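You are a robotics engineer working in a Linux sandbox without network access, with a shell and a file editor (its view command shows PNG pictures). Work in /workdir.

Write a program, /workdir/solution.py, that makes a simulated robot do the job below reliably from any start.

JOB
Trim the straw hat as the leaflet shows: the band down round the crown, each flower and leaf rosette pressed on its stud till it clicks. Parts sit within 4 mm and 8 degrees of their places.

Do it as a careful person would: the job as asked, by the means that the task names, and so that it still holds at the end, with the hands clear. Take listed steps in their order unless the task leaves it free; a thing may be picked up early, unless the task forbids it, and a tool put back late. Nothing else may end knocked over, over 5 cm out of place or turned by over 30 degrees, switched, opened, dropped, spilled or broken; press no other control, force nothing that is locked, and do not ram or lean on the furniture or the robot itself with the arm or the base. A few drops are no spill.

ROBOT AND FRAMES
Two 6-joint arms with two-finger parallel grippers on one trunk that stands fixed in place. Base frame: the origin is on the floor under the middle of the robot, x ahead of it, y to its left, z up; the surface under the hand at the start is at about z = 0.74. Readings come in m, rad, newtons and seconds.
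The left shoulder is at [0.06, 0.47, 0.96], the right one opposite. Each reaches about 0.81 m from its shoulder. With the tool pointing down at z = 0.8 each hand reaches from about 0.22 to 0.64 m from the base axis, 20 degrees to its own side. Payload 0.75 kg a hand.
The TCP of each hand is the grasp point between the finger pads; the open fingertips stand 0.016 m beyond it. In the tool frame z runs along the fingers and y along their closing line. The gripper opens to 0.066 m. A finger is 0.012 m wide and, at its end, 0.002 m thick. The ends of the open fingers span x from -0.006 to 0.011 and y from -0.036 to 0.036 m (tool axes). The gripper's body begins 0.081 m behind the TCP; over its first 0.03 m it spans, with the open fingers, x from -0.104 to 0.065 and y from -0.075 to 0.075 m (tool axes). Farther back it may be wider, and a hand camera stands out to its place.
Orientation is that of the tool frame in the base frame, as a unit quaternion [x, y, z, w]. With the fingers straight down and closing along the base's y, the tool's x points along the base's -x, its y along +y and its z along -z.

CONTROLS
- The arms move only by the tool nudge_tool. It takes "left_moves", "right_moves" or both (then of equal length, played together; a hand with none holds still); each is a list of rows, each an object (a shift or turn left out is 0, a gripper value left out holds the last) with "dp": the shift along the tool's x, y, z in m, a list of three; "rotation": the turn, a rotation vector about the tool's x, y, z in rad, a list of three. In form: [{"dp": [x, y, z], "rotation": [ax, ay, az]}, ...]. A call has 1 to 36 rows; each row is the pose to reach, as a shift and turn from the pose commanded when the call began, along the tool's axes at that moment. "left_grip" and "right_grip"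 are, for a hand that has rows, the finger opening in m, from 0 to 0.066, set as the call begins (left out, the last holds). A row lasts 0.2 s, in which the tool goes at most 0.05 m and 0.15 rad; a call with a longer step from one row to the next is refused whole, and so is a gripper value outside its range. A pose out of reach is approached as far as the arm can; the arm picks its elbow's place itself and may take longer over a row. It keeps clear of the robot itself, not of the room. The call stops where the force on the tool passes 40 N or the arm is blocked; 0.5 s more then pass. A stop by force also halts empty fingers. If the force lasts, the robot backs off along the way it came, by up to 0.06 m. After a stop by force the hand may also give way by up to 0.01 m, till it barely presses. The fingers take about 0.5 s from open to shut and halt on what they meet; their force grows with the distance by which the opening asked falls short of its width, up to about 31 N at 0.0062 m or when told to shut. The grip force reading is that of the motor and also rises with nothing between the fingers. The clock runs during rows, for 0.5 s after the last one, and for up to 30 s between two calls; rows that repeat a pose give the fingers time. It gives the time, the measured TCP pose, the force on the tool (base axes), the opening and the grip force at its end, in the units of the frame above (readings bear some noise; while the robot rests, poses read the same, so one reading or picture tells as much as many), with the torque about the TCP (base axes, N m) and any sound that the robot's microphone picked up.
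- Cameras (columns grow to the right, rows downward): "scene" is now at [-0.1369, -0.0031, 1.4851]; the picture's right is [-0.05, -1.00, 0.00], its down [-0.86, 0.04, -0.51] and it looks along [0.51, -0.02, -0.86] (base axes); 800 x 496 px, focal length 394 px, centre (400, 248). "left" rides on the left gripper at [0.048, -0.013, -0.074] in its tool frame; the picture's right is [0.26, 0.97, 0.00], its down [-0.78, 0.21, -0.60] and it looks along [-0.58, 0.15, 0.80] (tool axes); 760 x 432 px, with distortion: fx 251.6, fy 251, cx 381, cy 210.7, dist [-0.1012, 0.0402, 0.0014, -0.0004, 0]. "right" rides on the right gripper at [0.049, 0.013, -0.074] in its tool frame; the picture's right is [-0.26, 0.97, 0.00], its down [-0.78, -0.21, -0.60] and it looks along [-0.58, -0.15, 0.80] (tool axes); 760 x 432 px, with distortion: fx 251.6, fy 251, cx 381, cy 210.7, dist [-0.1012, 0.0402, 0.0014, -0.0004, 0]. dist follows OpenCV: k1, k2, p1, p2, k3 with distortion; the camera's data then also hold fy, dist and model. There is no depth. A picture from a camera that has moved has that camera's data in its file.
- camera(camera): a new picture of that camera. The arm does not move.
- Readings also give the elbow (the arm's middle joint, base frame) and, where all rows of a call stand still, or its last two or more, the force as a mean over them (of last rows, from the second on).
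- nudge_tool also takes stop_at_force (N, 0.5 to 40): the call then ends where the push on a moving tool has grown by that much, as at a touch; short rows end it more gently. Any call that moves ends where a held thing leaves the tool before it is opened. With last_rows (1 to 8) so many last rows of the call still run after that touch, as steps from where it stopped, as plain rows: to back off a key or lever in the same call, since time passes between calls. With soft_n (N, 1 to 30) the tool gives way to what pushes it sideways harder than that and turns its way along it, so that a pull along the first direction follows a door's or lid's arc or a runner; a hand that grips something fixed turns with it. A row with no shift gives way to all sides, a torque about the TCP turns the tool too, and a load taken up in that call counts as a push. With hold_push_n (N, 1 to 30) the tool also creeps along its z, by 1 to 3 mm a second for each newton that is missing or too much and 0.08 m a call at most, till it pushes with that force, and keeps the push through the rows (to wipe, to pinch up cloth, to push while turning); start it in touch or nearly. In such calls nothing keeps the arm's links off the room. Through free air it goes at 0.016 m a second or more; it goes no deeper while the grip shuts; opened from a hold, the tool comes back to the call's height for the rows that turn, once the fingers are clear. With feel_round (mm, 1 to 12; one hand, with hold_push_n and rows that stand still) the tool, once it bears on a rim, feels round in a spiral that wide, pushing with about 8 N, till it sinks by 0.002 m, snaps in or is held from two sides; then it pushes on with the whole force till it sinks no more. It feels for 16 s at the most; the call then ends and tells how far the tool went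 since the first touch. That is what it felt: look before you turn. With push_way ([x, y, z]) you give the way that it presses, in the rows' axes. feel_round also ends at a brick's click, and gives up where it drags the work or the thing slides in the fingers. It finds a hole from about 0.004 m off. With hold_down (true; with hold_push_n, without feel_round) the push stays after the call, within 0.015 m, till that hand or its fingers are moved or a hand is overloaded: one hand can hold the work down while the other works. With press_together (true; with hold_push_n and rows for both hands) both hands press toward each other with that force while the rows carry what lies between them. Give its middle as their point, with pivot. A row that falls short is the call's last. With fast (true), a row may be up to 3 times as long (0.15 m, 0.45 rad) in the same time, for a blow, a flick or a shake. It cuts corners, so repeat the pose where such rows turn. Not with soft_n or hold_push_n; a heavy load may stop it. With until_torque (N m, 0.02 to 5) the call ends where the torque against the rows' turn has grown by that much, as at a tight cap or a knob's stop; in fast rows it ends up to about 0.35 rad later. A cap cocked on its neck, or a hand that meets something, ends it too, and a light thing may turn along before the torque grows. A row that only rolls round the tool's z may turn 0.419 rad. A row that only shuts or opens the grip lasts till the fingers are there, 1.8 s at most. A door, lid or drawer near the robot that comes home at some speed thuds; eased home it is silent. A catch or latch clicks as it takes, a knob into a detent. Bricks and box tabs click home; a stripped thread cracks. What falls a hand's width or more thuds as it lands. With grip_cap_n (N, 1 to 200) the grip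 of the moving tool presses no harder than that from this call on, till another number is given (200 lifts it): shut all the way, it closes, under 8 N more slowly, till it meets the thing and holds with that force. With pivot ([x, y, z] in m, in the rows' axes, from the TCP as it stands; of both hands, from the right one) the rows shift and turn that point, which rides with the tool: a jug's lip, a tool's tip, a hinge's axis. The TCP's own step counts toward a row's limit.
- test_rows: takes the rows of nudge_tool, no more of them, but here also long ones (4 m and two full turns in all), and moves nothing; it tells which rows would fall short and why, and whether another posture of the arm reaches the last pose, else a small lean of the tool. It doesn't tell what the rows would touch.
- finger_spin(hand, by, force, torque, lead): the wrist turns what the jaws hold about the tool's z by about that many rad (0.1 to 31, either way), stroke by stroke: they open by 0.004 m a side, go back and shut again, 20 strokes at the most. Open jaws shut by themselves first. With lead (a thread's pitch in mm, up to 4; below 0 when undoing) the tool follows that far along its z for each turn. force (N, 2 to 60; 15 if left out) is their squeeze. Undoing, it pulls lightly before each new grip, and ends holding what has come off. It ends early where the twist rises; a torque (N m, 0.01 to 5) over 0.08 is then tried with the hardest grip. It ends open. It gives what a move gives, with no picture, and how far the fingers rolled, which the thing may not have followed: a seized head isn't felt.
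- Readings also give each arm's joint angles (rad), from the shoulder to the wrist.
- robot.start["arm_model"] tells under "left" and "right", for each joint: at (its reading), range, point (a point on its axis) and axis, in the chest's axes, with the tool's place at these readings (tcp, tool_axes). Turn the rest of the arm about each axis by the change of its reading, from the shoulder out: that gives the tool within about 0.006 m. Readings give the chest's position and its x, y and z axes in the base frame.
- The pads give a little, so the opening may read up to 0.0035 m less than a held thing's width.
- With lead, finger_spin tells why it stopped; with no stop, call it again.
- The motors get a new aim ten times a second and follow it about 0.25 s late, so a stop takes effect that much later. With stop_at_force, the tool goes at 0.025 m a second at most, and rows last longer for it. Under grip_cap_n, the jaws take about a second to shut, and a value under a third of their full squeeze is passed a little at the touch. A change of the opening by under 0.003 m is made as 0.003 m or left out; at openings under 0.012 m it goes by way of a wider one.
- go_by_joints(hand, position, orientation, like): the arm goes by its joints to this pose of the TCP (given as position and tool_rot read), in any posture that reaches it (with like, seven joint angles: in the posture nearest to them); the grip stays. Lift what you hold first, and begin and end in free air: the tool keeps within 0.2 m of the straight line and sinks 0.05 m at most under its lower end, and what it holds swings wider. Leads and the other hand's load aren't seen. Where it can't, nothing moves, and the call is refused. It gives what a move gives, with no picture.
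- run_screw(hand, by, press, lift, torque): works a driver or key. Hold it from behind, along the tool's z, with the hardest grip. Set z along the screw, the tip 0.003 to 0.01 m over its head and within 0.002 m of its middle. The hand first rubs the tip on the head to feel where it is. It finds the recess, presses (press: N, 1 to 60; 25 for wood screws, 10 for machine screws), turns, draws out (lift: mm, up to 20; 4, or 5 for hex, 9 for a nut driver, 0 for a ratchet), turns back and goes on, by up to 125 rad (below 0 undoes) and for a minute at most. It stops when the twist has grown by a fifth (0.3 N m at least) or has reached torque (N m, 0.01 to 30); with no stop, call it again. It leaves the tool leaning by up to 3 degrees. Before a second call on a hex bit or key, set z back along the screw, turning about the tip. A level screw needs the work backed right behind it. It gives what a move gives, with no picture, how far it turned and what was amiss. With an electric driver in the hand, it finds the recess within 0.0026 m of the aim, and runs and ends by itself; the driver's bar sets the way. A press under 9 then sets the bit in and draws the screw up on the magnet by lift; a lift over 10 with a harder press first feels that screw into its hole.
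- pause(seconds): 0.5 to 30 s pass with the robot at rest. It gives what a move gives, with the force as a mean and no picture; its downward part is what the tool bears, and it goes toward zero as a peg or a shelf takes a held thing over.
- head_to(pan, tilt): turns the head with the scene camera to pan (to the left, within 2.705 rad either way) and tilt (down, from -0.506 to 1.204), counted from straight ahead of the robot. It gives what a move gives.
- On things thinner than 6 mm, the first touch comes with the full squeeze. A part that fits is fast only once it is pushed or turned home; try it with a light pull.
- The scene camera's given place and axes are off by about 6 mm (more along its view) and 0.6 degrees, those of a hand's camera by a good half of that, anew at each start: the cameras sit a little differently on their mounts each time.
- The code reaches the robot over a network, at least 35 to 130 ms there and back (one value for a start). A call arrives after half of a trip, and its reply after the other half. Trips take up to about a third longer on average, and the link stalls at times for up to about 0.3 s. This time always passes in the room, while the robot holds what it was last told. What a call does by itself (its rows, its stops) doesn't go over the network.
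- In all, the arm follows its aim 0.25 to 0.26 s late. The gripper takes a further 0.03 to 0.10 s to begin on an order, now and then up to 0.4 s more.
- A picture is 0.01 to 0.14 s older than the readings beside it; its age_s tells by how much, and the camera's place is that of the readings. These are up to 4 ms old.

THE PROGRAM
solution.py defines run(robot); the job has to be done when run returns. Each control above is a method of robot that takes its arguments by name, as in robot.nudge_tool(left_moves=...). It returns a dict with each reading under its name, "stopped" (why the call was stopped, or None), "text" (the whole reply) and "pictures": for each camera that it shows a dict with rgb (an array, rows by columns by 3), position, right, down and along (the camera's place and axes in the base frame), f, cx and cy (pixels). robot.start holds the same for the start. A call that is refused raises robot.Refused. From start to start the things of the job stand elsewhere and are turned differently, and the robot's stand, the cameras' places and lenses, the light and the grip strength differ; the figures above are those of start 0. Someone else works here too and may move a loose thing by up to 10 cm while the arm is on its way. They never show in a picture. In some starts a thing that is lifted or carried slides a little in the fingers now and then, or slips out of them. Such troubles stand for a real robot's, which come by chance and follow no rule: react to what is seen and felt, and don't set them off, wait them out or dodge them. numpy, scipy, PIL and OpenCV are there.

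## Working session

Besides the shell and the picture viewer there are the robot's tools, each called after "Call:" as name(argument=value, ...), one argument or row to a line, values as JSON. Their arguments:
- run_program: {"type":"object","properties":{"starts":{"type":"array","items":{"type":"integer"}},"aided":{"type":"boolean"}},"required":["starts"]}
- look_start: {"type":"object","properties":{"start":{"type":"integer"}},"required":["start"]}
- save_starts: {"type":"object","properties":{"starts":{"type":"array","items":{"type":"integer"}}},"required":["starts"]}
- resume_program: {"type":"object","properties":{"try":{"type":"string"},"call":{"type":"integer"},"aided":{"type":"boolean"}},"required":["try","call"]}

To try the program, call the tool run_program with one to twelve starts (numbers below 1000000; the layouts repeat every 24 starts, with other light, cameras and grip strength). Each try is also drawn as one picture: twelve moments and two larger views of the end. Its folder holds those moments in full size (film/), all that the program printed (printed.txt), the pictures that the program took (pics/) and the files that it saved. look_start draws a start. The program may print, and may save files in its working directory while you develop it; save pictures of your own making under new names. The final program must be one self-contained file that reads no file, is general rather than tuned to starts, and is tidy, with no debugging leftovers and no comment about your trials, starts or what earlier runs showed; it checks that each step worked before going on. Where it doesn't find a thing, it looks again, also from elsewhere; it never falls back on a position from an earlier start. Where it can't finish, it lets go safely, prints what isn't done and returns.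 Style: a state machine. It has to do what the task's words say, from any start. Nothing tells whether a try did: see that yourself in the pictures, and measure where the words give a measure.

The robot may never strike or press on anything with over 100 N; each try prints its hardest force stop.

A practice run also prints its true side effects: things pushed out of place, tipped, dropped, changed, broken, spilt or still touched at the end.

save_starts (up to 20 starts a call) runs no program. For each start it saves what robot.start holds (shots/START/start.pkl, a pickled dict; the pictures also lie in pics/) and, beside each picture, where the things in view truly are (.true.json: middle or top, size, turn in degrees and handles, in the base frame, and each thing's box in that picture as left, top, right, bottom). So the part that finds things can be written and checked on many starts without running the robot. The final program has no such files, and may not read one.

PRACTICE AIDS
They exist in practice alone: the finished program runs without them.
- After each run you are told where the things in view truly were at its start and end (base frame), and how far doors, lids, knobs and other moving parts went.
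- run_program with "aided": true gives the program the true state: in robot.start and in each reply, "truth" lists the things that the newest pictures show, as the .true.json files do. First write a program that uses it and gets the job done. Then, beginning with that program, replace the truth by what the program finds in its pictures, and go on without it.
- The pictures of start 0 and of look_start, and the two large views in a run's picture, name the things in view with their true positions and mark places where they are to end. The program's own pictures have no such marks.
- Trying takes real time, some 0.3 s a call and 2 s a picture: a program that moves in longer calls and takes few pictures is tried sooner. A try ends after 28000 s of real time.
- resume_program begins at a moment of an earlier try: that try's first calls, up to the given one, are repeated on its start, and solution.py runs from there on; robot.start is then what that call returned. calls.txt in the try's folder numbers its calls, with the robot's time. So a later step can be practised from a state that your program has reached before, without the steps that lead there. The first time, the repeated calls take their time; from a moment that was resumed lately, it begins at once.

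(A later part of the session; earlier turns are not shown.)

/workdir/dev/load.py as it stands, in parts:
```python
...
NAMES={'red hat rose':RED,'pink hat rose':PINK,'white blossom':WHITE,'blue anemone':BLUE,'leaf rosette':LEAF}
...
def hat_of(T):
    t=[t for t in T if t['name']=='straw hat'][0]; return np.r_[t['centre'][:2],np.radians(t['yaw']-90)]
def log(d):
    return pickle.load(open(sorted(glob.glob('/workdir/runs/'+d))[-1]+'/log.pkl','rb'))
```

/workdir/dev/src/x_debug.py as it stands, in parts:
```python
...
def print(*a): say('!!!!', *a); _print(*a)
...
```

```bash
cd /workdir/dev/src; sed -n 270,520p f_job.py; cat x_debug.py; cat ../load.py ../show.py
```

```text
        middle = arm.locate(FINGERTIP + [0.0, arm.side * BAND_RADIUS, 0.0]) - BAND_GRIP * UP
        band = fit_band(views, self.table.hat, np.r_[middle, 0, 0], [0.008, 0.008, 0.006, 0.06, 0.06])[1]
        if band is None:
            self.origin = None
            raise Trouble("the band is not in the fingers")
        return band

    def lower_band(self):
        """Centres the band over the crown, with the other hand looking on, and lets it slide down."""
        arm, helper, table = self.arm, self.other(self.arm), self.table
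        stance = table.band_stance(arm, self.band_over_crown(), self.band_lean)
        require(stance is not None, "the crown is out of reach")
        arm.travel(stance.place, stance.axes)
        lookout = best_stance(helper, np.zeros(3), above(table.hat + [0.0, helper.side * 0.24, 0.0], 0.15),
                              fan(-helper.side * np.pi / 2, 0.5), 0.5, WIDE_OPEN, table.clearance())
        if lookout is not None:
            helper.travel(lookout.place, lookout.axes)

        def measure():
            views = [arm.look()] + ([] if lookout is None else [helper.look()])
            self.follow_hat(views)
            return self.held_band(views)

        def centred(band, offset, tilt):
            return apart(band, table.hat) < offset and np.linalg.norm(band[3:]) < tilt

        for _ in range(6):
            band = measure()
            place, axes = arm.pose()
            level = expm(-np.r_[band[3:], 0.0])
            place, axes = above(table.hat, CROWN_HEIGHT + 0.028) + level @ (place - band[:3]), level @ axes
            if not centred(band, 0.0025, 0.04) or band[2] - TABLE > CROWN_HEIGHT + 0.035:
                arm.move(place, axes, step=0.006)
                arm.settle(place, axes)
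                continue
            drop = (place + axes @ FINGERTIP)[2] - TABLE - CROWN_HEIGHT - 0.003 - 0.005 * np.sin(self.band_lean)
            arm.move(place - drop * UP, axes, step=0.004)
            if centred(measure(), 0.005, 0.07):
                arm.grip(0.012, 5)
                self.origin = None
                arm.rise()
                return self.check_band
            arm.move(place, axes, step=0.006)
        raise Trouble("the band does not go over the crown")

    def check_band(self):
        views = [view for arm in (self.other(self.arm), self.arm) for view in self.hat_pictures(arm, 2)]
        self.follow_hat(views)
        self.note_band(views)
        return self.choose

    def push_band(self):
        stance = best_of(self.table.rim_stance(arm, self.band) for arm in self.arms)
        require(stance is not None, "the band's rim is out of reach")
        arm, rim = self.use(stance.arm), stance.place + stance.axes @ FINGERTIP
        arm.travel(stance.place + 0.03 * UP, stance.axes, grip=0.0)
        arm.move(stance.place + 0.01 * UP, stance.axes, step=0.005)
        arm.touch_down(FINGERTIP, rim, rim[2] - TABLE - BRIM_HEIGHT - BAND_HEIGHT)
        arm.press(FINGERTIP, 8)
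        arm.relax()
        arm.move(stance.place - 0.03 * stance.axes[:, 2], stance.axes, step=0.01)
        return self.check_band

    # ---- states: turning the hat

    def turn_hat(self):
        table = self.table
        stroke = table.best_stroke(self.arms, self.open_studs())
        if stroke is None:
            self.tries["turn"] += 100
            return self.choose
        arm, stud, path = stroke
        hover = table.pin_stance(arm, table.hat, stud, 0.03)
        self.use(arm).travel(above(hover.place, TRAVEL_HEIGHT), hover.axes, grip=0.024)
        self.follow_hat([arm.look()])
        arm.move(hover.place, hover.axes)
        pin = stud_point(table.hat, stud)
        seen = find_stud(arm.look(), pin, 0.012)
        require(seen is not None, "the stud to pull on is not there")
        grasp = table.pin_stance(arm, table.hat + np.r_[(seen - pin)[:2], 0.0], stud, 0.0065)
        arm.move(grasp.place, grasp.axes, step=0.004)
        arm.settle(grasp.place, grasp.axes, 0.001)
        arm.grip(0.0, 8)
        if arm.gap > 0.002:
            stances = [table.pin_stance(arm, hat, stud, 0.0075) for hat in path]
            arm.follow([(stance.place, stance.axes) for stance in stances if stance is not None])
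            table.hat = path[-1]
        arm.grip(0.024)
        self.read_hat([])
        return self.choose

    # ---- states: a flower

    def fetch_flower(self):
        table, (_, arm, flower, lean, _) = self.table, self.move
        kind, opening = flower.kind, flower.kind.width + 0.018
        self.use(arm)
        for _ in range(3):
            stance = table.flower_stance(arm, kind, flower.spot, lean)
            require(stance is not None, f"there is no room to take the {kind.name}")
            arm.travel(stance.place + 0.048 * UP, stance.axes, grip=opening)
            table.forget(flower.spot)
            near = [seen for seen in table.note(arm.look()) if seen.kind is kind and apart(seen.spot, flower.spot) < 0.03]
            if not near:
                return self.choose
            shift, flower = near[0].spot - flower.spot, near[0]
            if np.linalg.norm(shift) < 0.01:
                break
        self.take_up(stance.place + shift, stance.axes, opening)
        if arm.gap < 0.7 * kind.width:
            self.let_go()
            raise Trouble(f"the {kind.name} was not well in the fingers")
        table.forget(flower.spot)
        arm.move(self.origin[0] + 0.06 * UP, stance.axes, step=0.012)
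        if self.check_hold(arm.look()):
            return self.set_down if self.move.stud is None else self.seat_flower
        self.foot = foot_in_hand(lean)
        return self.set_down

    def set_down(self):
        """Stands the flower on the crown, from where either hand can take it anew."""
        arm, table, kind = self.arm, self.table, self.move.flower.kind
        stance = self.crown_stance(arm, kind, self.move.lean, self.foot)
        require(stance is not None, "the crown is out of reach")
        arm.travel(stance.place + 0.04 * UP, stance.axes)
        view = arm.look()
        self.check_hold(view)
        self.follow_hat([view])
        arm.move(stance.place + 0.012 * UP, stance.axes, step=0.008)
        arm.touch_down(self.foot, above(arm.locate(self.foot), CROWN_HEIGHT + 0.002), 0.006)
        table.flowers.append(Flower(kind, above(arm.locate(self.foot), CROWN_HEIGHT), 1.0))
        self.let_go()
        return self.choose

    def seat_flower(self):
        arm, table, index = self.arm, self.table, self.move.stud
        stance = table.stud_stance(arm, index, self.move.lean, self.foot)
        if stance is None:
            return self.set_down
        axes = stance.axes
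        arm.travel(above(stance.place, TRAVEL_HEIGHT), axes)
        view = arm.look()
        self.check_hold(view)
        self.follow_hat([view])
        clicks = arm.clicks
        for aside in ((0, 0), (0, 0), (0.0015, 0), (-0.0015, 0), (0, 0.0015), (0, -0.0015)):
            stud = stud_point(table.hat, index)
            if arm.adrift:
                arm.travel(above(stud, 0.04) - axes @ self.foot, axes)
            for height in (0.026, 0.036):
                arm.move(above(stud, height + 0.005) - axes @ self.foot, axes, step=0.015)
                arm.move(above(stud, height) - axes @ self.foot, axes, step=0.002)
                view = arm.look()
                held, seen = self.check_hold(view), find_stud(view, stud, 0.008)
                if held and seen is not None:
                    break
            if not held:
                break
            require(seen is not None, "the stud is not where it was")
            table.hat[:2] += (seen - stud)[:2]
            arm.touch_down(self.foot, above(seen + axes @ np.r_[aside, 0.0], PIN_HEIGHT), 0.009)
            if arm.clicks > clicks or arm.locate(self.foot)[2] - TABLE < PIN_HEIGHT - 0.0025:
                if arm.clicks == clicks:
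                    arm.press(self.foot, 30)
                self.let_go()
                table.flowers.append(Flower(self.move.flower.kind, stud_point(table.hat, index, BRIM_HEIGHT), 1.0))
                if arm.clicks == clicks:
                    return self.press_top
                self.seated.add(index)
                return self.choose
        return self.set_down

    def press_top(self):
        """Presses a flower that stands on its stud home from above, with the fingers shut."""
        table, index = self.table, self.move.stud
        stance = best_of(table.top_stance(arm, index, lean) for arm in (self.arm, self.other(self.arm))
                         for lean in (0.0, 0.3))
        require(stance is not None, "the flower on the stud is out of reach")
        arm = self.use(stance.arm)
        arm.travel(stance.place + 0.05 * UP, stance.axes, grip=WIDE_OPEN)
        table.forget(stud_point(table.hat, index))
        table.note(arm.look())
        flower = table.flower_on(index)
        require(flower is not None and apart(flower.spot, stud_point(table.hat, index)) < 0.005,
                "the flower does not stand on its stud")
        clicks = arm.clicks
        arm.grip(0.0)
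        arm.move(stance.place + 0.012 * UP, stance.axes, step=0.008)
        arm.touch_down(FINGERTIP, stance.place + stance.axes @ FINGERTIP, 0.016)
        if arm.clicks == clicks:
            arm.press(FINGERTIP, 40)
        arm.relax()
        arm.move(stance.place + 0.04 * UP, stance.axes, step=0.01)
        require(arm.clicks > clicks, f"the {flower.kind.name} did not click")
        self.seated.add(index)
        return self.choose

    # ---- states: ending

    def inspect(self):
        """Looks the hat over; a stud that shows bare is taken up again."""
        views = self.read_hat([])
        bare = {index for index in self.seated if self.table.flower_on(index) is None
                and any(stud_near(view, self.table.hat, stud_point(self.table.hat, index), 0.005) is not None
                        for view in views)}
        self.seated -= bare
        return self.survey if bare and self.may_try("inspection", 3) else self.finish

    def put_back(self):
        """Sets what is held down where it was taken from."""
        arm, (place, axes) = self.arm, self.origin
        if self.band_on:
            self.check_hold(arm.look())
        else:
            self.held_band([arm.look()])
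        self.origin = None
        arm.travel(place + 0.03 * UP, axes)
        arm.move(place + 0.001 * UP, axes, step=0.004)
        self.let_go()
        return self.recover

    def recover(self):
        if self.origin is not None and self.may_try(("put back", self.tries["survey"]), 1):
            return self.put_back
        for arm in self.arms:
            if arm.gap < 0.06:
                arm.relax()
                arm.grip(arm.gap + 0.012)
        self.origin = self.foot = None
        if not self.may_try(("recovery", self.band_on + len(self.seated)), 8):
            return self.finish
        if self.calibrated:
            return self.survey
        self.tries["survey"] += 1
        return self.prepare if self.may_try("calibration", 4) else self.finish

    def finish(self):
        for arm in self.arms:
            arm.park()

    def report(self):
        missing = ["the band"] * (not self.band_on) + [f"the {KIND_ON[stud].name} on stud {stud}" for stud in self.open_studs()]
        print("Not done: " + ", ".join(missing) if missing else "The hat is trimmed.")


def run(robot):
    Job(robot).run()


import pickle, time, traceback, zlib
np.set_printoptions(precision=1, suppress=True, linewidth=220)
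LOG = []; TRUTH = {}; OUT = open('out.txt', 'w'); JOB = []
NAMES = {'red hat rose': RED, 'pink hat rose': PINK, 'white blossom': WHITE, 'blue anemone': BLUE, 'leaf rosette': LEAF}
def say(*a): _print(*a, file=OUT, flush=True)
_print = print
def print(*a): say('!!!!', *a); _print(*a)
class Proxy:
    def __init__(s, r): s.r = r; s.start = r.start; s.Refused = r.Refused; s.t = 0; s.calls = 0; s.truth = r.start.get('truth') or []; s.note(s.truth)
    def note(s, T):
        for t in T:
            if t['name'] in ('straw hat', 'blue hat band') or (t['name'] == 'leaflet' and abs(t['centre'][1]) < 0.4): TRUTH[t['name']] = t
    def __getattr__(s, n):
        def call(**k):
            s.calls += 1; rep = getattr(s.r, n)(**k); s.t = rep.get('t', s.t)
            if n == 'camera': s.truth = rep.get('truth') or []; s.note(s.truth)
            else:
                extra = [l for l in rep['text'].split('\n') if l and not l.startswith(('t:', 'left_', 'right_', 'chest', 'head', 'stops so far', 'heard: snap', 'left joints', 'right joints'))]
                if extra or rep['stopped']: say('      ..', s.calls, n, rep['stopped'], [e[:150] for e in extra], np.array(rep['left_force']), np.array(rep['right_force']))
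            return rep
        return call
def near_truth(arm, at, kind=None):
    c = [t for t in arm.robot.truth if t['name'] in NAMES and (kind is None or NAMES[t['name']] is kind)]
    return min(c, key=lambda t: np.linalg.norm(np.array(t['centre']) - at)) if c else None
_look = Arm.look
def look(self):
    v = _look(self); p, R = self.pose()
    pic = {k: x for k, x in v.picture.items() if k not in ('arm', 'rgb', 'fingers')}
    pic['png'] = cv2.imencode('.webp', v.rgb.round().clip(0, 255).astype(np.uint8), [cv2.IMWRITE_WEBP_QUALITY, 101])[1]
    LOG.append(dict(tag=JOB[0].tag, h=self.hand, picture=pic, axes=v.axes, place=v.place, p=p, R=R, gap=self.gap, truth=self.robot.truth, mount=(self.mount.axes, self.mount.place), hat=None if JOB[0].table.hat is None else JOB[0].table.hat.copy(), foot=JOB[0].foot, call=self.robot.calls))
    return v
Arm.look = look
def wrap_state(name):
    f = getattr(Job, name)
    def g(self):
        self.tag = name
        if name != 'choose': say(f't={self.robot.t:.0f} call={self.robot.calls} pic={len(LOG)}', name, *(([self.move.arm.hand, self.move.flower.kind.name, self.move.flower.spot * 1000, 'lean', self.move.lean, 'stud', self.move.stud, 'merit %.1f' % self.move.merit]) if name == 'fetch_flower' else []))
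        r = f(self); T = self.table
        if name in ('calibrate_arms', 'survey', 'turn_hat', 'inspect'):
            h = TRUTH.get('straw hat'); say('   hat', T.hat[:2] * 1000, np.degrees(T.hat[2]).round(1) % 360, 'true', h and (h['centre'][:2], (h['yaw'] - 90) % 360))
        if name in ('calibrate_arms', 'survey'):
            l = TRUTH.get('leaflet'); b = TRUTH.get('blue hat band')
            say('   leaflet', None if T.leaflet is None else T.leaflet * [1000, 1000, 57.3], l and (l['centre'][0] - 0.0965, l['centre'][1], l['yaw'] + 90), 'band', None if self.band is None else self.band * [1e3, 1e3, 1e3, 57, 57], b and b['centre'])
            say('   flowers', len(T.flowers), *[f"{f.kind.name[:3]}{(f.spot * 1000).round().astype(int)}" for f in T.flowers])
        if name == 'check_band': b = TRUTH.get('blue hat band'); say('   band', self.band_on, None if self.band is None else self.band * [1e3, 1e3, 1e3, 57, 57], b and (b['centre'], b['tilt']))
        return r
    g.__name__ = name; setattr(Job, name, g)
for n in 'prepare calibrate_arms survey choose fetch_band lower_band check_band push_band turn_hat fetch_flower set_down seat_flower press_top inspect put_back recover finish right_flower'.split():
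    if hasattr(Job, n): wrap_state(n)
_hold = Job.check_hold
def check_hold(self, view):
    a = self.arm; r = _hold(self, view)
    if self.foot is None: say('   hold none', len(LOG) - 1, a.gap); return r
    p, R = a.pose(); t = near_truth(a, p, self.move.flower.kind)
    free = find_foot(view, a.locate(self.foot), 0.004); W = tool_axes(0, self.move.lean); n = foot_in_hand(self.move.lean)
    say('   hold', len(LOG) - 1, r, 'gap', a.gap, 'foot-nom', W @ (self.foot - n) * 1000, 'free', None if free is None else W @ (R.T @ (free - p) - n) * 1000, 'true', t and (W @ (R.T @ (np.array(t['centre']) - self.move.flower.kind.height / 2 * UP - p) - n) * 1000, t['tilt'])); return r
Job.check_hold = check_hold
_td = Arm.touch_down
def touch_down(self, point, target, depth):
    c = self.clicks; t = self.robot.t; _td(self, point, target, depth); say('   touch', (self.locate(point) - above(target, 0)) * 1000, 'push %.1f' % self.push(point), 'F', self.force, 'click' * (self.clicks - c), 'dt %.0f' % (self.robot.t - t), np.degrees(self.angles).round())
Arm.touch_down = touch_down
_press = Arm.press
def press(self, point, force):
    c = self.clicks; _press(self, point, force); say('   press h %.1f' % ((self.locate(point)[2] - TABLE) * 1000), 'push %.1f' % self.push(point), 'F', self.force, 'click' * (self.clicks - c), self.gap)
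Arm.press = press
_cal = calibrate
def calibrate(arms, sightings, hat):
    r = _cal(arms, sightings, hat)
    if len(sightings) > 9 or len(r) < len(sightings): say('   cal', len(r), len(sightings), hat[:2] * 1000)
    return r
_hb = Job.held_band
def held_band(self, views):
    r = _hb(self, views); b = TRUTH.get('blue hat band'); say('   held band', len(LOG) - 1, r * [1e3, 1e3, 1e3, 57, 57], 'hat', self.table.hat[:2] * 1000, b and (b['centre'], b['tilt'])); return r
Job.held_band = held_band
_bs = Table.best_stroke
def best_stroke(self, *a):
    r = _bs(self, *a); say('   stroke', r and (r[0].hand, r[1], r[2][-1] * [1000, 1000, 57.3])); return r
Table.best_stroke = best_stroke
def run(robot):
    job = Job(Proxy(robot)); JOB.append(job); job.tag = ''
    try: job.run()
    except Exception: say(traceback.format_exc()); raise
    finally: pickle.dump(LOG, open('log.pkl', 'wb')); say('END t=%.0f' % job.robot.t, dict((getattr(k, 'name', k), v) for k, v in job.tries.items()))
import sys,pickle,time,glob; sys.path.insert(0,'/workdir/dev')
from mont import mont
import os
for f in sorted(glob.glob('/workdir/dev/src/[a-f]*.py')): exec(compile(open(f).read(),f,'exec'))
np.set_printoptions(precision=2,suppress=True,linewidth=200)
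NAMES={'red hat rose':RED,'pink hat rose':PINK,'white blossom':WHITE,'blue anemone':BLUE,'leaf rosette':LEAF}
def view_of(e):
    p=dict(e['picture']); p['rgb']=(cv2.imdecode(p['png'],1) if 'png' in p else p['rgb']).astype(np.float32)
    if 'fingers' not in p: p['fingers']=finger_mask(View(p,*(e.get('mount') or (e['R'].T@e['axes'],e['R'].T@(e['place']-e['p'])))),e['gap'])
    return View(p,e['axes'],e['place'])
def hat_of(T):
    t=[t for t in T if t['name']=='straw hat'][0]; return np.r_[t['centre'][:2],np.radians(t['yaw']-90)]
def log(d):
    return pickle.load(open(sorted(glob.glob('/workdir/runs/'+d))[-1]+'/log.pkl','rb'))
from load import *
import argparse
a=argparse.ArgumentParser(); a.add_argument('d'); a.add_argument('ix',nargs='+',type=int); a.add_argument('-c',type=int,default=3); a.add_argument('-s',type=float,default=1); a.add_argument('--crop',default='200,60,560,400')
x=a.parse_args(); L=log(x.d)
mont([view_of(L[i]).rgb for i in x.ix],'/tmp/a.png',x.c,x.s,True,tuple(map(int,x.crop.split(','))) if x.crop!='0' else None,[f"{i} {L[i]['tag']}" for i in x.ix])
```

```bash
cd /workdir/runs; ls 022_start0 022_start0/film; head -c 5000 022_start0/out.txt; echo; cat 022_start0/printed.txt | head -30
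```

```text
022_start0:
calls.txt
film
film.png
log.pkl
out.txt
printed.txt
solution.py

022_start0/film:
00_0s.png
01_69s.png
02_157s.png
03_411s.png
04_718s.png
05_990s.png
06_1355s.png
07_1854s.png
08_2400s.png
09_2949s.png
10_3445s.png
11_3934s.png
t=0 call=0 pic=0 prepare
t=11 call=8 pic=0 calibrate_arms
   cal 10 10 [494.6   0.9]
   cal 11 11 [494.4   0.7]
   cal 12 12 [494.4   0.7]
   cal 12 12 [497.   -1.1]
   hat [497.   -1.1] 177.0 true ([0.491, 0.004], 178.0)
   leaflet [700. -70.   0.] (0.6855, -0.06, 1.0) band [404.2 273.9 754.3   0.6  -0.1] [0.394, 0.277, 0.756]
   flowers 9 pin[656 347 740] blu[ 279 -417  740] pin[ 445 -423  740] red[ 493 -319  740] whi[ 524 -417  740] lea[ 494 -234  740] lea[ 394 -202  740] whi[ 300 -127  740] blu[564 239 740]
t=157 call=111 pic=22 fetch_band
   held band 23 [402.1 269.4 861.   -0.1  -1. ] hat [497.   -1.1] ([0.391, 0.273, 0.863], 0)
t=188 call=121 pic=24 lower_band
   held band 25 [494.5  -2.5 864.1  -0.1  -0.4] hat [497.4  -1.5] ([0.487, 0.003, 0.865], 0)
   held band 27 [498.7   0.3 843.4   0.1  -0.2] hat [497.5  -1.5] ([0.491, 0.006, 0.844], 1)
   held band 29 [497.8  -1.  814.2  -1.1   0.3] hat [496.7  -1.3] ([0.491, 0.005, 0.816], 1)
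t=212 call=136 pic=30 check_band
   band True [496.7   0.  760.8   0.7   0.3] ([0.491, 0.004, 0.76], 0)
t=252 call=158 pic=34 fetch_flower right red rose [ 492.9 -319.1  740. ] lean 0.42 stud 0 merit -0.1
t=268 call=163 pic=35 survey
   hat [496.9  -1.1] 177.0 true ([0.491, 0.004], 178.0)
   leaflet [700. -70.   0.] (0.6855, -0.06, 1.0) band [496.7   0.  760.8   0.7   0.3] [0.491, 0.004, 0.76]
   flowers 10 pin[656 347 740] blu[564 239 740] blu[ 278 -416  740] whi[ 299 -127  740] pin[ 444 -423  740] red[ 573 -310  740] whi[ 524 -417  740] lea[ 494 -234  740] lea[ 394 -202  740] blu[416  24 744]
t=392 call=248 pic=53 fetch_flower right red rose [ 572.9 -310.5  740. ] lean 0.42 stud 0 merit -0.1
   hold none 54 0.0429
t=416 call=258 pic=55 set_down
   hold 55 False gap 0.0429 foot-nom [0. 0. 0.] free None true (array([10.7,  7.4,  0.7]), 180)
   touch [ 1.1  0.8 76.1] push 5.0 F [-3.3 -5.3  6.7]  dt 16 [52. 46. 64. -4. 47.  1.]
t=448 call=278 pic=56 fetch_flower left red rose [457.6  -0.4 816. ] lean 0.42 stud 0 merit 7.0
!!!! fetch_flower: the red rose was not well in the fingers
t=483 call=297 pic=58 recover
t=485 call=299 pic=58 survey
   hat [496.9  -1. ] 177.0 true ([0.491, 0.004], 178.0)
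   leaflet [705. -70.   0.] (0.6855, -0.06, 1.0) band [496.7   0.  760.8   0.7   0.3] [0.491, 0.005, 0.76]
   flowers 10 pin[656 347 740] blu[ 278 -417  740] pin[ 444 -423  740] red[ 588 -307  740] whi[ 524 -417  740] lea[ 494 -234  740] lea[ 394 -202  740] whi[ 300 -127  740] blu[563 239 740] blu[416  25 744]
t=603 call=381 pic=76 fetch_flower right red rose [ 588.1 -307.4  740. ] lean 0.42 stud 0 merit -0.1
!!!! fetch_flower: the red rose was not well in the fingers
t=636 call=396 pic=78 recover
t=638 call=398 pic=78 survey
   hat [497.  -1.] 177.0 true ([0.491, 0.004], 178.0)
   leaflet [705. -70.   0.] (0.6855, -0.06, 1.0) band [496.7   0.  760.8   0.7   0.3] [0.491, 0.005, 0.76]
   flowers 9 pin[656 347 740] blu[563 238 740] blu[ 278 -417  740] pin[ 445 -423  740] red[ 674 -353  740] whi[ 524 -417  740] lea[ 494 -234  740] lea[ 394 -202  740] whi[ 300 -127  740]
t=755 call=481 pic=96 fetch_flower right red rose [ 674.4 -352.5  740. ] lean 0.42 stud 0 merit -0.0
!!!! fetch_flower: the red rose was not well in the fingers
t=783 call=493 pic=97 recover
t=786 call=495 pic=97 survey
   hat [497.  -1.] 177.0 true ([0.491, 0.004], 178.0)
   leaflet [700. -70.   0.] (0.6855, -0.06, 1.0) band [496.7   0.  760.8   0.7   0.3] [0.491, 0.005, 0.76]
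   flowers 9 pin[656 347 740] blu[563 238 740] blu[ 278 -416  740] whi[ 299 -128  740] pin[ 444 -423  740] whi[ 524 -417  740] lea[ 494 -234  740] lea[ 394 -202  740] blu[417  23 744]
t=909 call=580 pic=115 survey
   hat [497.   -0.9] 177.0 true ([0.491, 0.004], 178.0)
   leaflet [705. -70.   0.] (0.6855, -0.06, 1.0) band [496.7   0.  760.8   0.7   0.3] [0.491, 0.005, 0.76]
   flowers 8 pin[656 347 740] blu[ 278 -417  740] pin[ 445 -423  740] whi[ 524 -418  740] lea[ 495 -234  740] lea[ 394 -202  740] whi[ 300 -127  740] blu[564 239 740]
t=1028 call=661 pic=133 survey
   hat [496.9  -1. ] 177.0 true ([0.491, 0.004], 178.0)
   leaflet [705. -70.   0.] (0.6855, -0.06, 1.0) band [496.7   0.  760.8   0.7   0.3] [0.491, 0.005, 0.76]
   flowers 8 pin[656 347 740] blu[563 239 740] blu[ 279 -417  740] pin[ 444 -423  740] whi[ 524 -417  740] lea[ 494 -234  740] lea[ 394 -202  740] whi[ 300 -127  740]
t=1143 call=741 pic=151 survey
   hat [497.   -0.9] 177.0 true ([0.491, 0.004], 178.0)
   leaflet [700. -70.   0.] (0.6855, -0.06, 1.0) band [496.7   0.  760.8   0.7   0.3] [0.491, 0.005, 0.76]
   flowers 9 pin[655 347 740] blu[563 239 740] blu[ 278 -416  740] whi[ 299 -128  740] pin[ 444 -423  740] whi[ 524 -417  740] lea[ 494 -234  740] lea[ 394 -202  740] blu[417  23 744]
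t=1261 call=822 pic=169 survey
   hat [497.  -1.] 177.0 true ([0.491, 0.004], 178.0)
   leaflet [705. -70.   0.] (0.6855, -0.06, 1.0) band [496.7   0.  760.8   0.7   0.3] [0.491, 0.005, 0.76]
   flowers 9 pin[656 347 740] blu[ 278 -417  740] pin[ 444 -423  740] whi[ 524 -417  740] lea[ 494
fetch_flower: the red rose was not well in the fingers
fetch_flower: the red rose was not well in the fingers
fetch_flower: the red rose was not well in the fingers
set_down: the crown is out of reach
set_down: the crown is out of reach
set_down: the crown is out of reach
Not done: the red rose on stud 0, the white blossom on stud -1, the leaf rosette on stud -4
```

```bash
cd /workdir/dev; cat > m.py <<'E'
from load import *
L=log('022_start0')
for i,e in enumerate(L[:60]):
    t=[t for t in e['truth'] if t['name']=='red hat rose']
    print(i,e['tag'],e['h'],e['call'],(e['p']*1000).round(), [(x['centre'],x['tilt'],x['yaw']) for x in t])
E
python m.py; sed -n 155,166p ../runs/022_start0/calls.txt | cut -c1-300
```

```text
0 calibrate_arms left 14 [220. 380. 940.] [([0.488, -0.313, 0.758], 0, -61.0)]
1 calibrate_arms left 18 [249. 181. 940.] [([0.488, -0.313, 0.758], 0, -61.0)]
2 calibrate_arms left 22 [359. 360. 940.] [([0.488, -0.313, 0.758], 0, -61.0)]
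3 calibrate_arms left 26 [420. 201. 940.] [([0.488, -0.313, 0.758], 0, -61.0)]
4 calibrate_arms left 30 [500. 310. 940.] [([0.488, -0.313, 0.758], 0, -61.0)]
5 calibrate_arms right 36 [ 220. -380.  940.] [([0.488, -0.313, 0.758], 0, -61.0)]
6 calibrate_arms right 40 [ 249. -182.  939.] [([0.488, -0.313, 0.758], 0, -61.0)]
7 calibrate_arms right 44 [ 360. -361.  940.] [([0.488, -0.313, 0.758], 0, -61.0)]
8 calibrate_arms right 48 [ 419. -200.  939.] [([0.488, -0.313, 0.758], 0, -61.0)]
9 calibrate_arms right 52 [ 500. -310.  941.] [([0.488, -0.313, 0.758], 0, -61.0)]
10 calibrate_arms right 56 [ 361. -118.  910.] [([0.488, -0.313, 0.758], 0, -61.0)]
11 calibrate_arms right 61 [ 518. -154.  860.] [([0.488, -0.313, 0.758], 0, -61.0)]
12 calibrate_arms right 66 [318. -44. 861.] [([0.488, -0.313, 0.758], 0, -61.0)]
13 calibrate_arms right 70 [334.  44. 865.] [([0.488, -0.313, 0.758], 0, -61.0)]
14 calibrate_arms right 75 [ 447. -107.  866.] [([0.488, -0.313, 0.758], 0, -61.0)]
15 calibrate_arms right 80 [313.  19. 856.] [([0.488, -0.313, 0.758], 0, -61.0)]
16 calibrate_arms left 87 [372. 138. 910.] [([0.488, -0.313, 0.758], 0, -61.0)]
17 calibrate_arms left 91 [515. 175. 859.] [([0.488, -0.313, 0.758], 0, -61.0)]
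18 calibrate_arms left 97 [321.  56. 860.] [([0.488, -0.313, 0.758], 0, -61.0)]
19 calibrate_arms left 101 [347. -31. 863.] [([0.488, -0.313, 0.758], 0, -61.0)]
20 calibrate_arms left 106 [453. 125. 865.] [([0.488, -0.313, 0.758], 0, -61.0)]
21 calibrate_arms left 111 [325.  -8. 854.] [([0.488, -0.313, 0.758], 0, -61.0)]
22 fetch_band left 116 [327. 317. 847.] [([0.488, -0.313, 0.758], 0, -61.0)]
23 fetch_band left 121 [326. 315. 884.] [([0.488, -0.313, 0.758], 0, -61.0)]
24 lower_band left 126 [435.  63. 887.] [([0.488, -0.313, 0.758], 0, -61.0)]
25 lower_band right 127 [ 496. -242.  890.] [([0.488, -0.313, 0.758], 0, -61.0)]
26 lower_band left 130 [440.  66. 867.] [([0.488, -0.313, 0.758], 0, -61.0)]
27 lower_band right 131 [ 496. -242.  890.] [([0.488, -0.313, 0.758], 0, -61.0)]
28 lower_band left 133 [439.  65. 837.] [([0.488, -0.313, 0.758], 0, -61.0)]
29 lower_band right 134 [ 497. -242.  890.] [([0.488, -0.313, 0.758], 0, -61.0)]
30 check_band right 142 [ 387. -120.  911.] [([0.488, -0.313, 0.758], 0, -61.0)]
31 check_band right 147 [ 518. -170.  861.] [([0.488, -0.313, 0.758], 0, -61.0)]
32 check_band left 153 [387. 117. 910.] [([0.488, -0.313, 0.758], 0, -61.0)]
33 check_band left 158 [519. 170. 860.] [([0.488, -0.313, 0.758], 0, -61.0)]
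34 fetch_flower right 163 [ 493. -319.  811.] [([0.581, -0.31, 0.758], 180, -71.0)]
35 survey left 170 [220. 300. 940.] [([0.581, -0.31, 0.758], 180, -71.0)]
36 survey left 174 [248. 102. 939.] [([0.581, -0.31, 0.758], 180, -71.0)]
37 survey left 178 [359. 280. 940.] [([0.581, -0.31, 0.758], 180, -71.0)]
38 survey left 182 [419. 122. 939.] [([0.581, -0.31, 0.758], 180, -71.0)]
39 survey left 186 [500. 231. 938.] [([0.581, -0.31, 0.758], 180, -71.0)]
40 survey right 192 [ 220. -301.  940.] [([0.581, -0.31, 0.758], 180, -71.0)]
41 survey right 196 [ 249. -101.  940.] [([0.581, -0.31, 0.758], 180, -71.0)]
42 survey right 200 [ 360. -281.  941.] [([0.581, -0.31, 0.758], 180, -71.0)]
43 survey right 204 [ 419. -120.  940.] [([0.581, -0.31, 0.758], 180, -71.0)]
44 survey right 209 [ 499. -230.  940.] [([0.581, -0.31, 0.758], 180, -71.0)]
45 survey right 213 [ 386. -119.  910.] [([0.581, -0.31, 0.758], 180, -71.0)]
46 survey right 218 [ 517. -170.  861.] [([0.581, -0.31, 0.758], 180, -71.0)]
47 survey right 223 [325. -54. 861.] [([0.581, -0.31, 0.758], 180, -71.0)]
48 survey right 227 [351.  32. 867.] [([0.581, -0.31, 0.758], 180, -71.0)]
49 survey left 233 [387. 118. 910.] [([0.581, -0.31, 0.758], 180, -71.0)]
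50 survey left 238 [518. 170. 860.] [([0.581, -0.31, 0.758], 180, -71.0)]
51 survey left 243 [325.  53. 860.] [([0.581, -0.31, 0.758], 180, -71.0)]
52 survey left 248 [351. -34. 865.] [([0.581, -0.31, 0.758], 180, -71.0)]
53 fetch_flower right 253 [ 572. -310.  812.] [([0.581, -0.31, 0.758], 180, -71.0)]
54 fetch_flower right 258 [ 570. -310.  820.] [([0.579, -0.309, 0.815], 180, -71.0)]
55 set_down right 263 [455.  -3. 878.] [([0.457, 0.011, 0.874], 180, 1.0)]
56 fetch_flower left 283 [457.   0. 886.] [([0.459, 0.012, 0.834], 180, 1.0)]
57 fetch_flower left 286 [455.  14. 887.] [([0.459, 0.012, 0.834], 180, 1.0)]
58 survey left 303 [219. 459. 941.] []
59 survey left 307 [248. 261. 940.] []
155 249.9 s nudge_tool
156 251.3 s nudge_tool
157 252.0 s nudge_tool
158 252.1 s camera
159 261.7 s nudge_tool
160 262.9 s nudge_tool
161 266.0 s nudge_tool
162 268.0 s nudge_tool
163 268.1 s camera
164 270.4 s nudge_tool
165 273.6 s nudge_tool
166 274.8 s nudge_tool
```

```bash
cd /workdir/dev; cat > m.py <<'E'
from load import *
import glob
for d in sorted(glob.glob('/workdir/runs/0[12][0-9]_*/log.pkl')):
    if d.split('/')[3]<'019': continue
    L=pickle.load(open(d,'rb'))
    first={}
    seen=set()
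    out=[]
    for i,e in enumerate(L):
        for t in e['truth']:
            if t['name'] in NAMES or t['name']=='blue hat band':
                k=(t['name'],tuple(np.round(np.array(t['centre'])/0.02).astype(int)),t['tilt']>20)
                if i<22: first.setdefault(t['name'],[]).append(t['centre'])
                elif t['centre'][2]<0.765 and np.hypot(*(np.array(t['centre'][:2])-hat_of(L[i]['truth'])[:2] if any(x['name']=='straw hat' for x in e['truth']) else (1,1)))>0.14:
                    dist=min(np.linalg.norm(np.array(c)-t['centre']) for c in first.get(t['name'],[[0,0,0]]))
                    if (dist>0.012 or t['tilt']>10) and k not in seen and e['hat'] is not None and np.hypot(*(np.array(t['centre'][:2])-e['hat'][:2]))>0.14:
                        seen.add(k); out.append(f"   {i} {e['tag']} {t['name']} {t['centre']} tilt {t['tilt']} yaw {t['yaw']} d={dist:.3f}")
    print(d.split('/')[3],len(L)); print('\n'.join(out[:8]))
E
python m.py
```

```text
019_start0 54

020_start0 169

021_start0 286
   37 survey blue hat band [0.39, 0.265, 0.756] tilt 0 yaw -90.0 d=0.013
   70 survey blue hat band [0.384, 0.265, 0.756] tilt 0 yaw -92.0 d=0.016
   186 fetch_band blue hat band [0.451, 0.319, 0.756] tilt 0 yaw -95.0 d=0.071
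   253 survey blue hat band [0.447, 0.304, 0.756] tilt 0 yaw -101.0 d=0.059
021_start12 189

021_start2 339
   197 survey blue hat band [0.358, 0.382, 0.756] tilt 0 yaw 35.0 d=0.016
021_start20 145
   53 fetch_band blue hat band [0.321, 0.358, 0.756] tilt 0 yaw 83.0 d=0.068
021_start21 301
   103 survey blue hat band [0.382, 0.272, 0.756] tilt 0 yaw -59.0 d=0.013
021_start9 286
   88 survey blue hat band [0.289, 0.228, 0.756] tilt 0 yaw -103.0 d=0.019
   121 survey blue hat band [0.287, 0.233, 0.756] tilt 0 yaw -105.0 d=0.024
   154 survey blue hat band [0.292, 0.232, 0.756] tilt 0 yaw -103.0 d=0.021
022_start0 514
   34 fetch_flower red hat rose [0.581, -0.31, 0.758] tilt 180 yaw -71.0 d=0.093
   78 survey red hat rose [0.687, -0.347, 0.758] tilt 180 yaw -126.0 d=0.202
   97 survey red hat rose [0.848, -0.262, 0.761] tilt 180 yaw -53.0 d=0.364
022_start11 467

022_start12 102

022_start2 414
   64 turn_hat blue anemone [0.416, -0.271, 0.751] tilt 0 yaw -30.0 d=0.033
022_start21 491
   260 turn_hat white blossom [0.317, -0.27, 0.751] tilt 0 yaw 108.0 d=0.019
022_start9 168
```

View /workdir/runs/022_start0/film/02_157s.png

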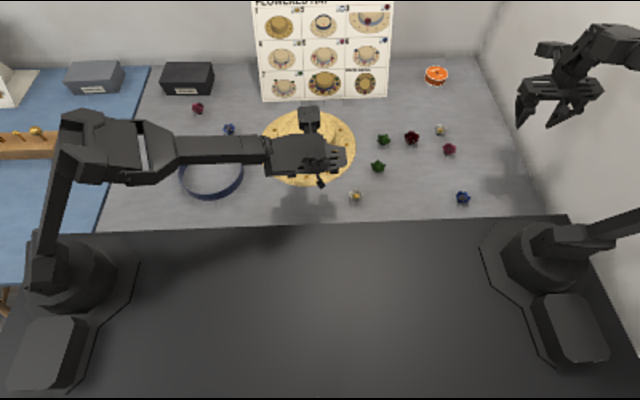

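```bash
cd /workdir/runs; grep -c "" 0{17,2}*/out.txt | tr '\n' ' '; echo; grep -h "!!!!" 0{17,18,19,2}*/out.txt | sort | uniq -c | sort -rn; grep -h "^      \.\." 0{17,18,19,2}*/out.txt | sed 's/^ *\.\. [0-9]* //' | cut -c1-130 | sed 's/[0-9.-]\+/N/g' | sort | uniq -c | sort -rn | head -20
```

```text
017_start10/out.txt:25 017_start11/out.txt:25 017_start12/out.txt:26 017_start13/out.txt:25 017_start2/out.txt:29 017_start20/out.txt:29 017_start21/out.txt:25 017_start9/out.txt:25 020_start0/out.txt:132 021_start0/out.txt:935 021_start12/out.txt:123 021_start2/out.txt:177 021_start20/out.txt:129 021_start21/out.txt:1047 021_start9/out.txt:1011 022_start0/out.txt:221 022_start11/out.txt:61 022_start12/out.txt:96 022_start2/out.txt:52 022_start21/out.txt:183 022_start9/out.txt:112 
     44 !!!! survey: the hat and its studs were not found
     37 !!!! lower_band: the band does not go over the crown
      8 !!!! lower_band: a pose is out of reach
      6 !!!! Not done: the band, the red rose on stud 0, the white blossom on stud -1, the white blossom on stud 1, the pink rose on stud -2, the pink rose on stud 2, the blue anemone on stud -3, the blue anemone on stud 3, the leaf rosette on stud -4, the leaf rosette on stud 4
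      5 !!!! fetch_flower: the fingers met something on the way down
      4 !!!! fetch_band: the band is not where it was
      3 !!!! turn_hat: the hat and its studs were not found
      3 !!!! set_down: the crown is out of reach
      3 !!!! fetch_flower: the red rose was not well in the fingers
      3 !!!! The hat is trimmed.
      3 !!!! Not done: the red rose on stud 0, the white blossom on stud -1, the white blossom on stud 1, the pink rose on stud -2, the pink rose on stud 2, the blue anemone on stud -3, the blue anemone on stud 3, the leaf rosette on stud -4, the leaf rosette on stud 4
      2 !!!! fetch_band: the band is not in the fingers
      1 !!!! survey: the left arm was stopped on its way
      1 !!!! seat_flower: the stud is not where it was
      1 !!!! put_back: the band is not in the fingers
      1 !!!! check_band: the band is not round the crown
      1 !!!! Not done: the red rose on stud 0, the white blossom on stud -1, the leaf rosette on stud -4
      1 !!!! Not done: the band
     99 nudge_tool None ['stops so far: N, the hardest at N N'] [ N N N] [N N  N]
     92 nudge_tool None ['stops so far: N, the hardest at N N'] [ N N N] [N N N]
     68 nudge_tool None ['stops so far: N, the hardest at N N'] [N  N N] [N N  N]
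     64 nudge_tool None ['stops so far: N, the hardest at N N'] [N  N N] [N N N]
     64 nudge_tool None ['stops so far: N, the hardest at N N'] [N  N  N] [N N N]
     64 nudge_tool None ['stops so far: N, the hardest at N N'] [ N N N] [N  N  N]
     58 nudge_tool None ['stops so far: N, the hardest at N N'] [N  N N] [N  N  N]
     58 nudge_tool None ['stops so far: N, the hardest at N N'] [N  N  N] [N N  N]
     50 nudge_tool None ['stops so far: N, the hardest at N N'] [ N N  N] [N N  N]
     50 nudge_tool None ['stops so far: N, the hardest at N N'] [ N  N N] [N N N]
     49 nudge_tool None ['stops so far: N, the hardest at N N'] [ N N  N] [N N N]
     45 nudge_tool None ['stops so far: N, the hardest at N N'] [ N N  N] [N  N  N]
     44 nudge_tool None ['stops so far: N, the hardest at N N'] [N  N  N] [N  N  N]
     44 nudge_tool None ['stops so far: N, the hardest at N N'] [ N N N] [ N N N]
     44 nudge_tool None ['stops so far: N, the hardest at N N'] [ N  N N] [N N  N]
     40 nudge_tool None ['stops so far: N, the hardest at N N'] [ N N N] [N  N N]
     37 nudge_tool None ['stops so far: N, the hardest at N N'] [N N N] [N N  N]
     37 nudge_tool None ['stops so far: N, the hardest at N N'] [N  N  N] [ N N  N]
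     36 nudge_tool None ['stops so far: N, the hardest at N N'] [ N N N] [ N N  N]
     35 nudge_tool None ['stops so far: N, the hardest at N N'] [N N N] [N N N]
```

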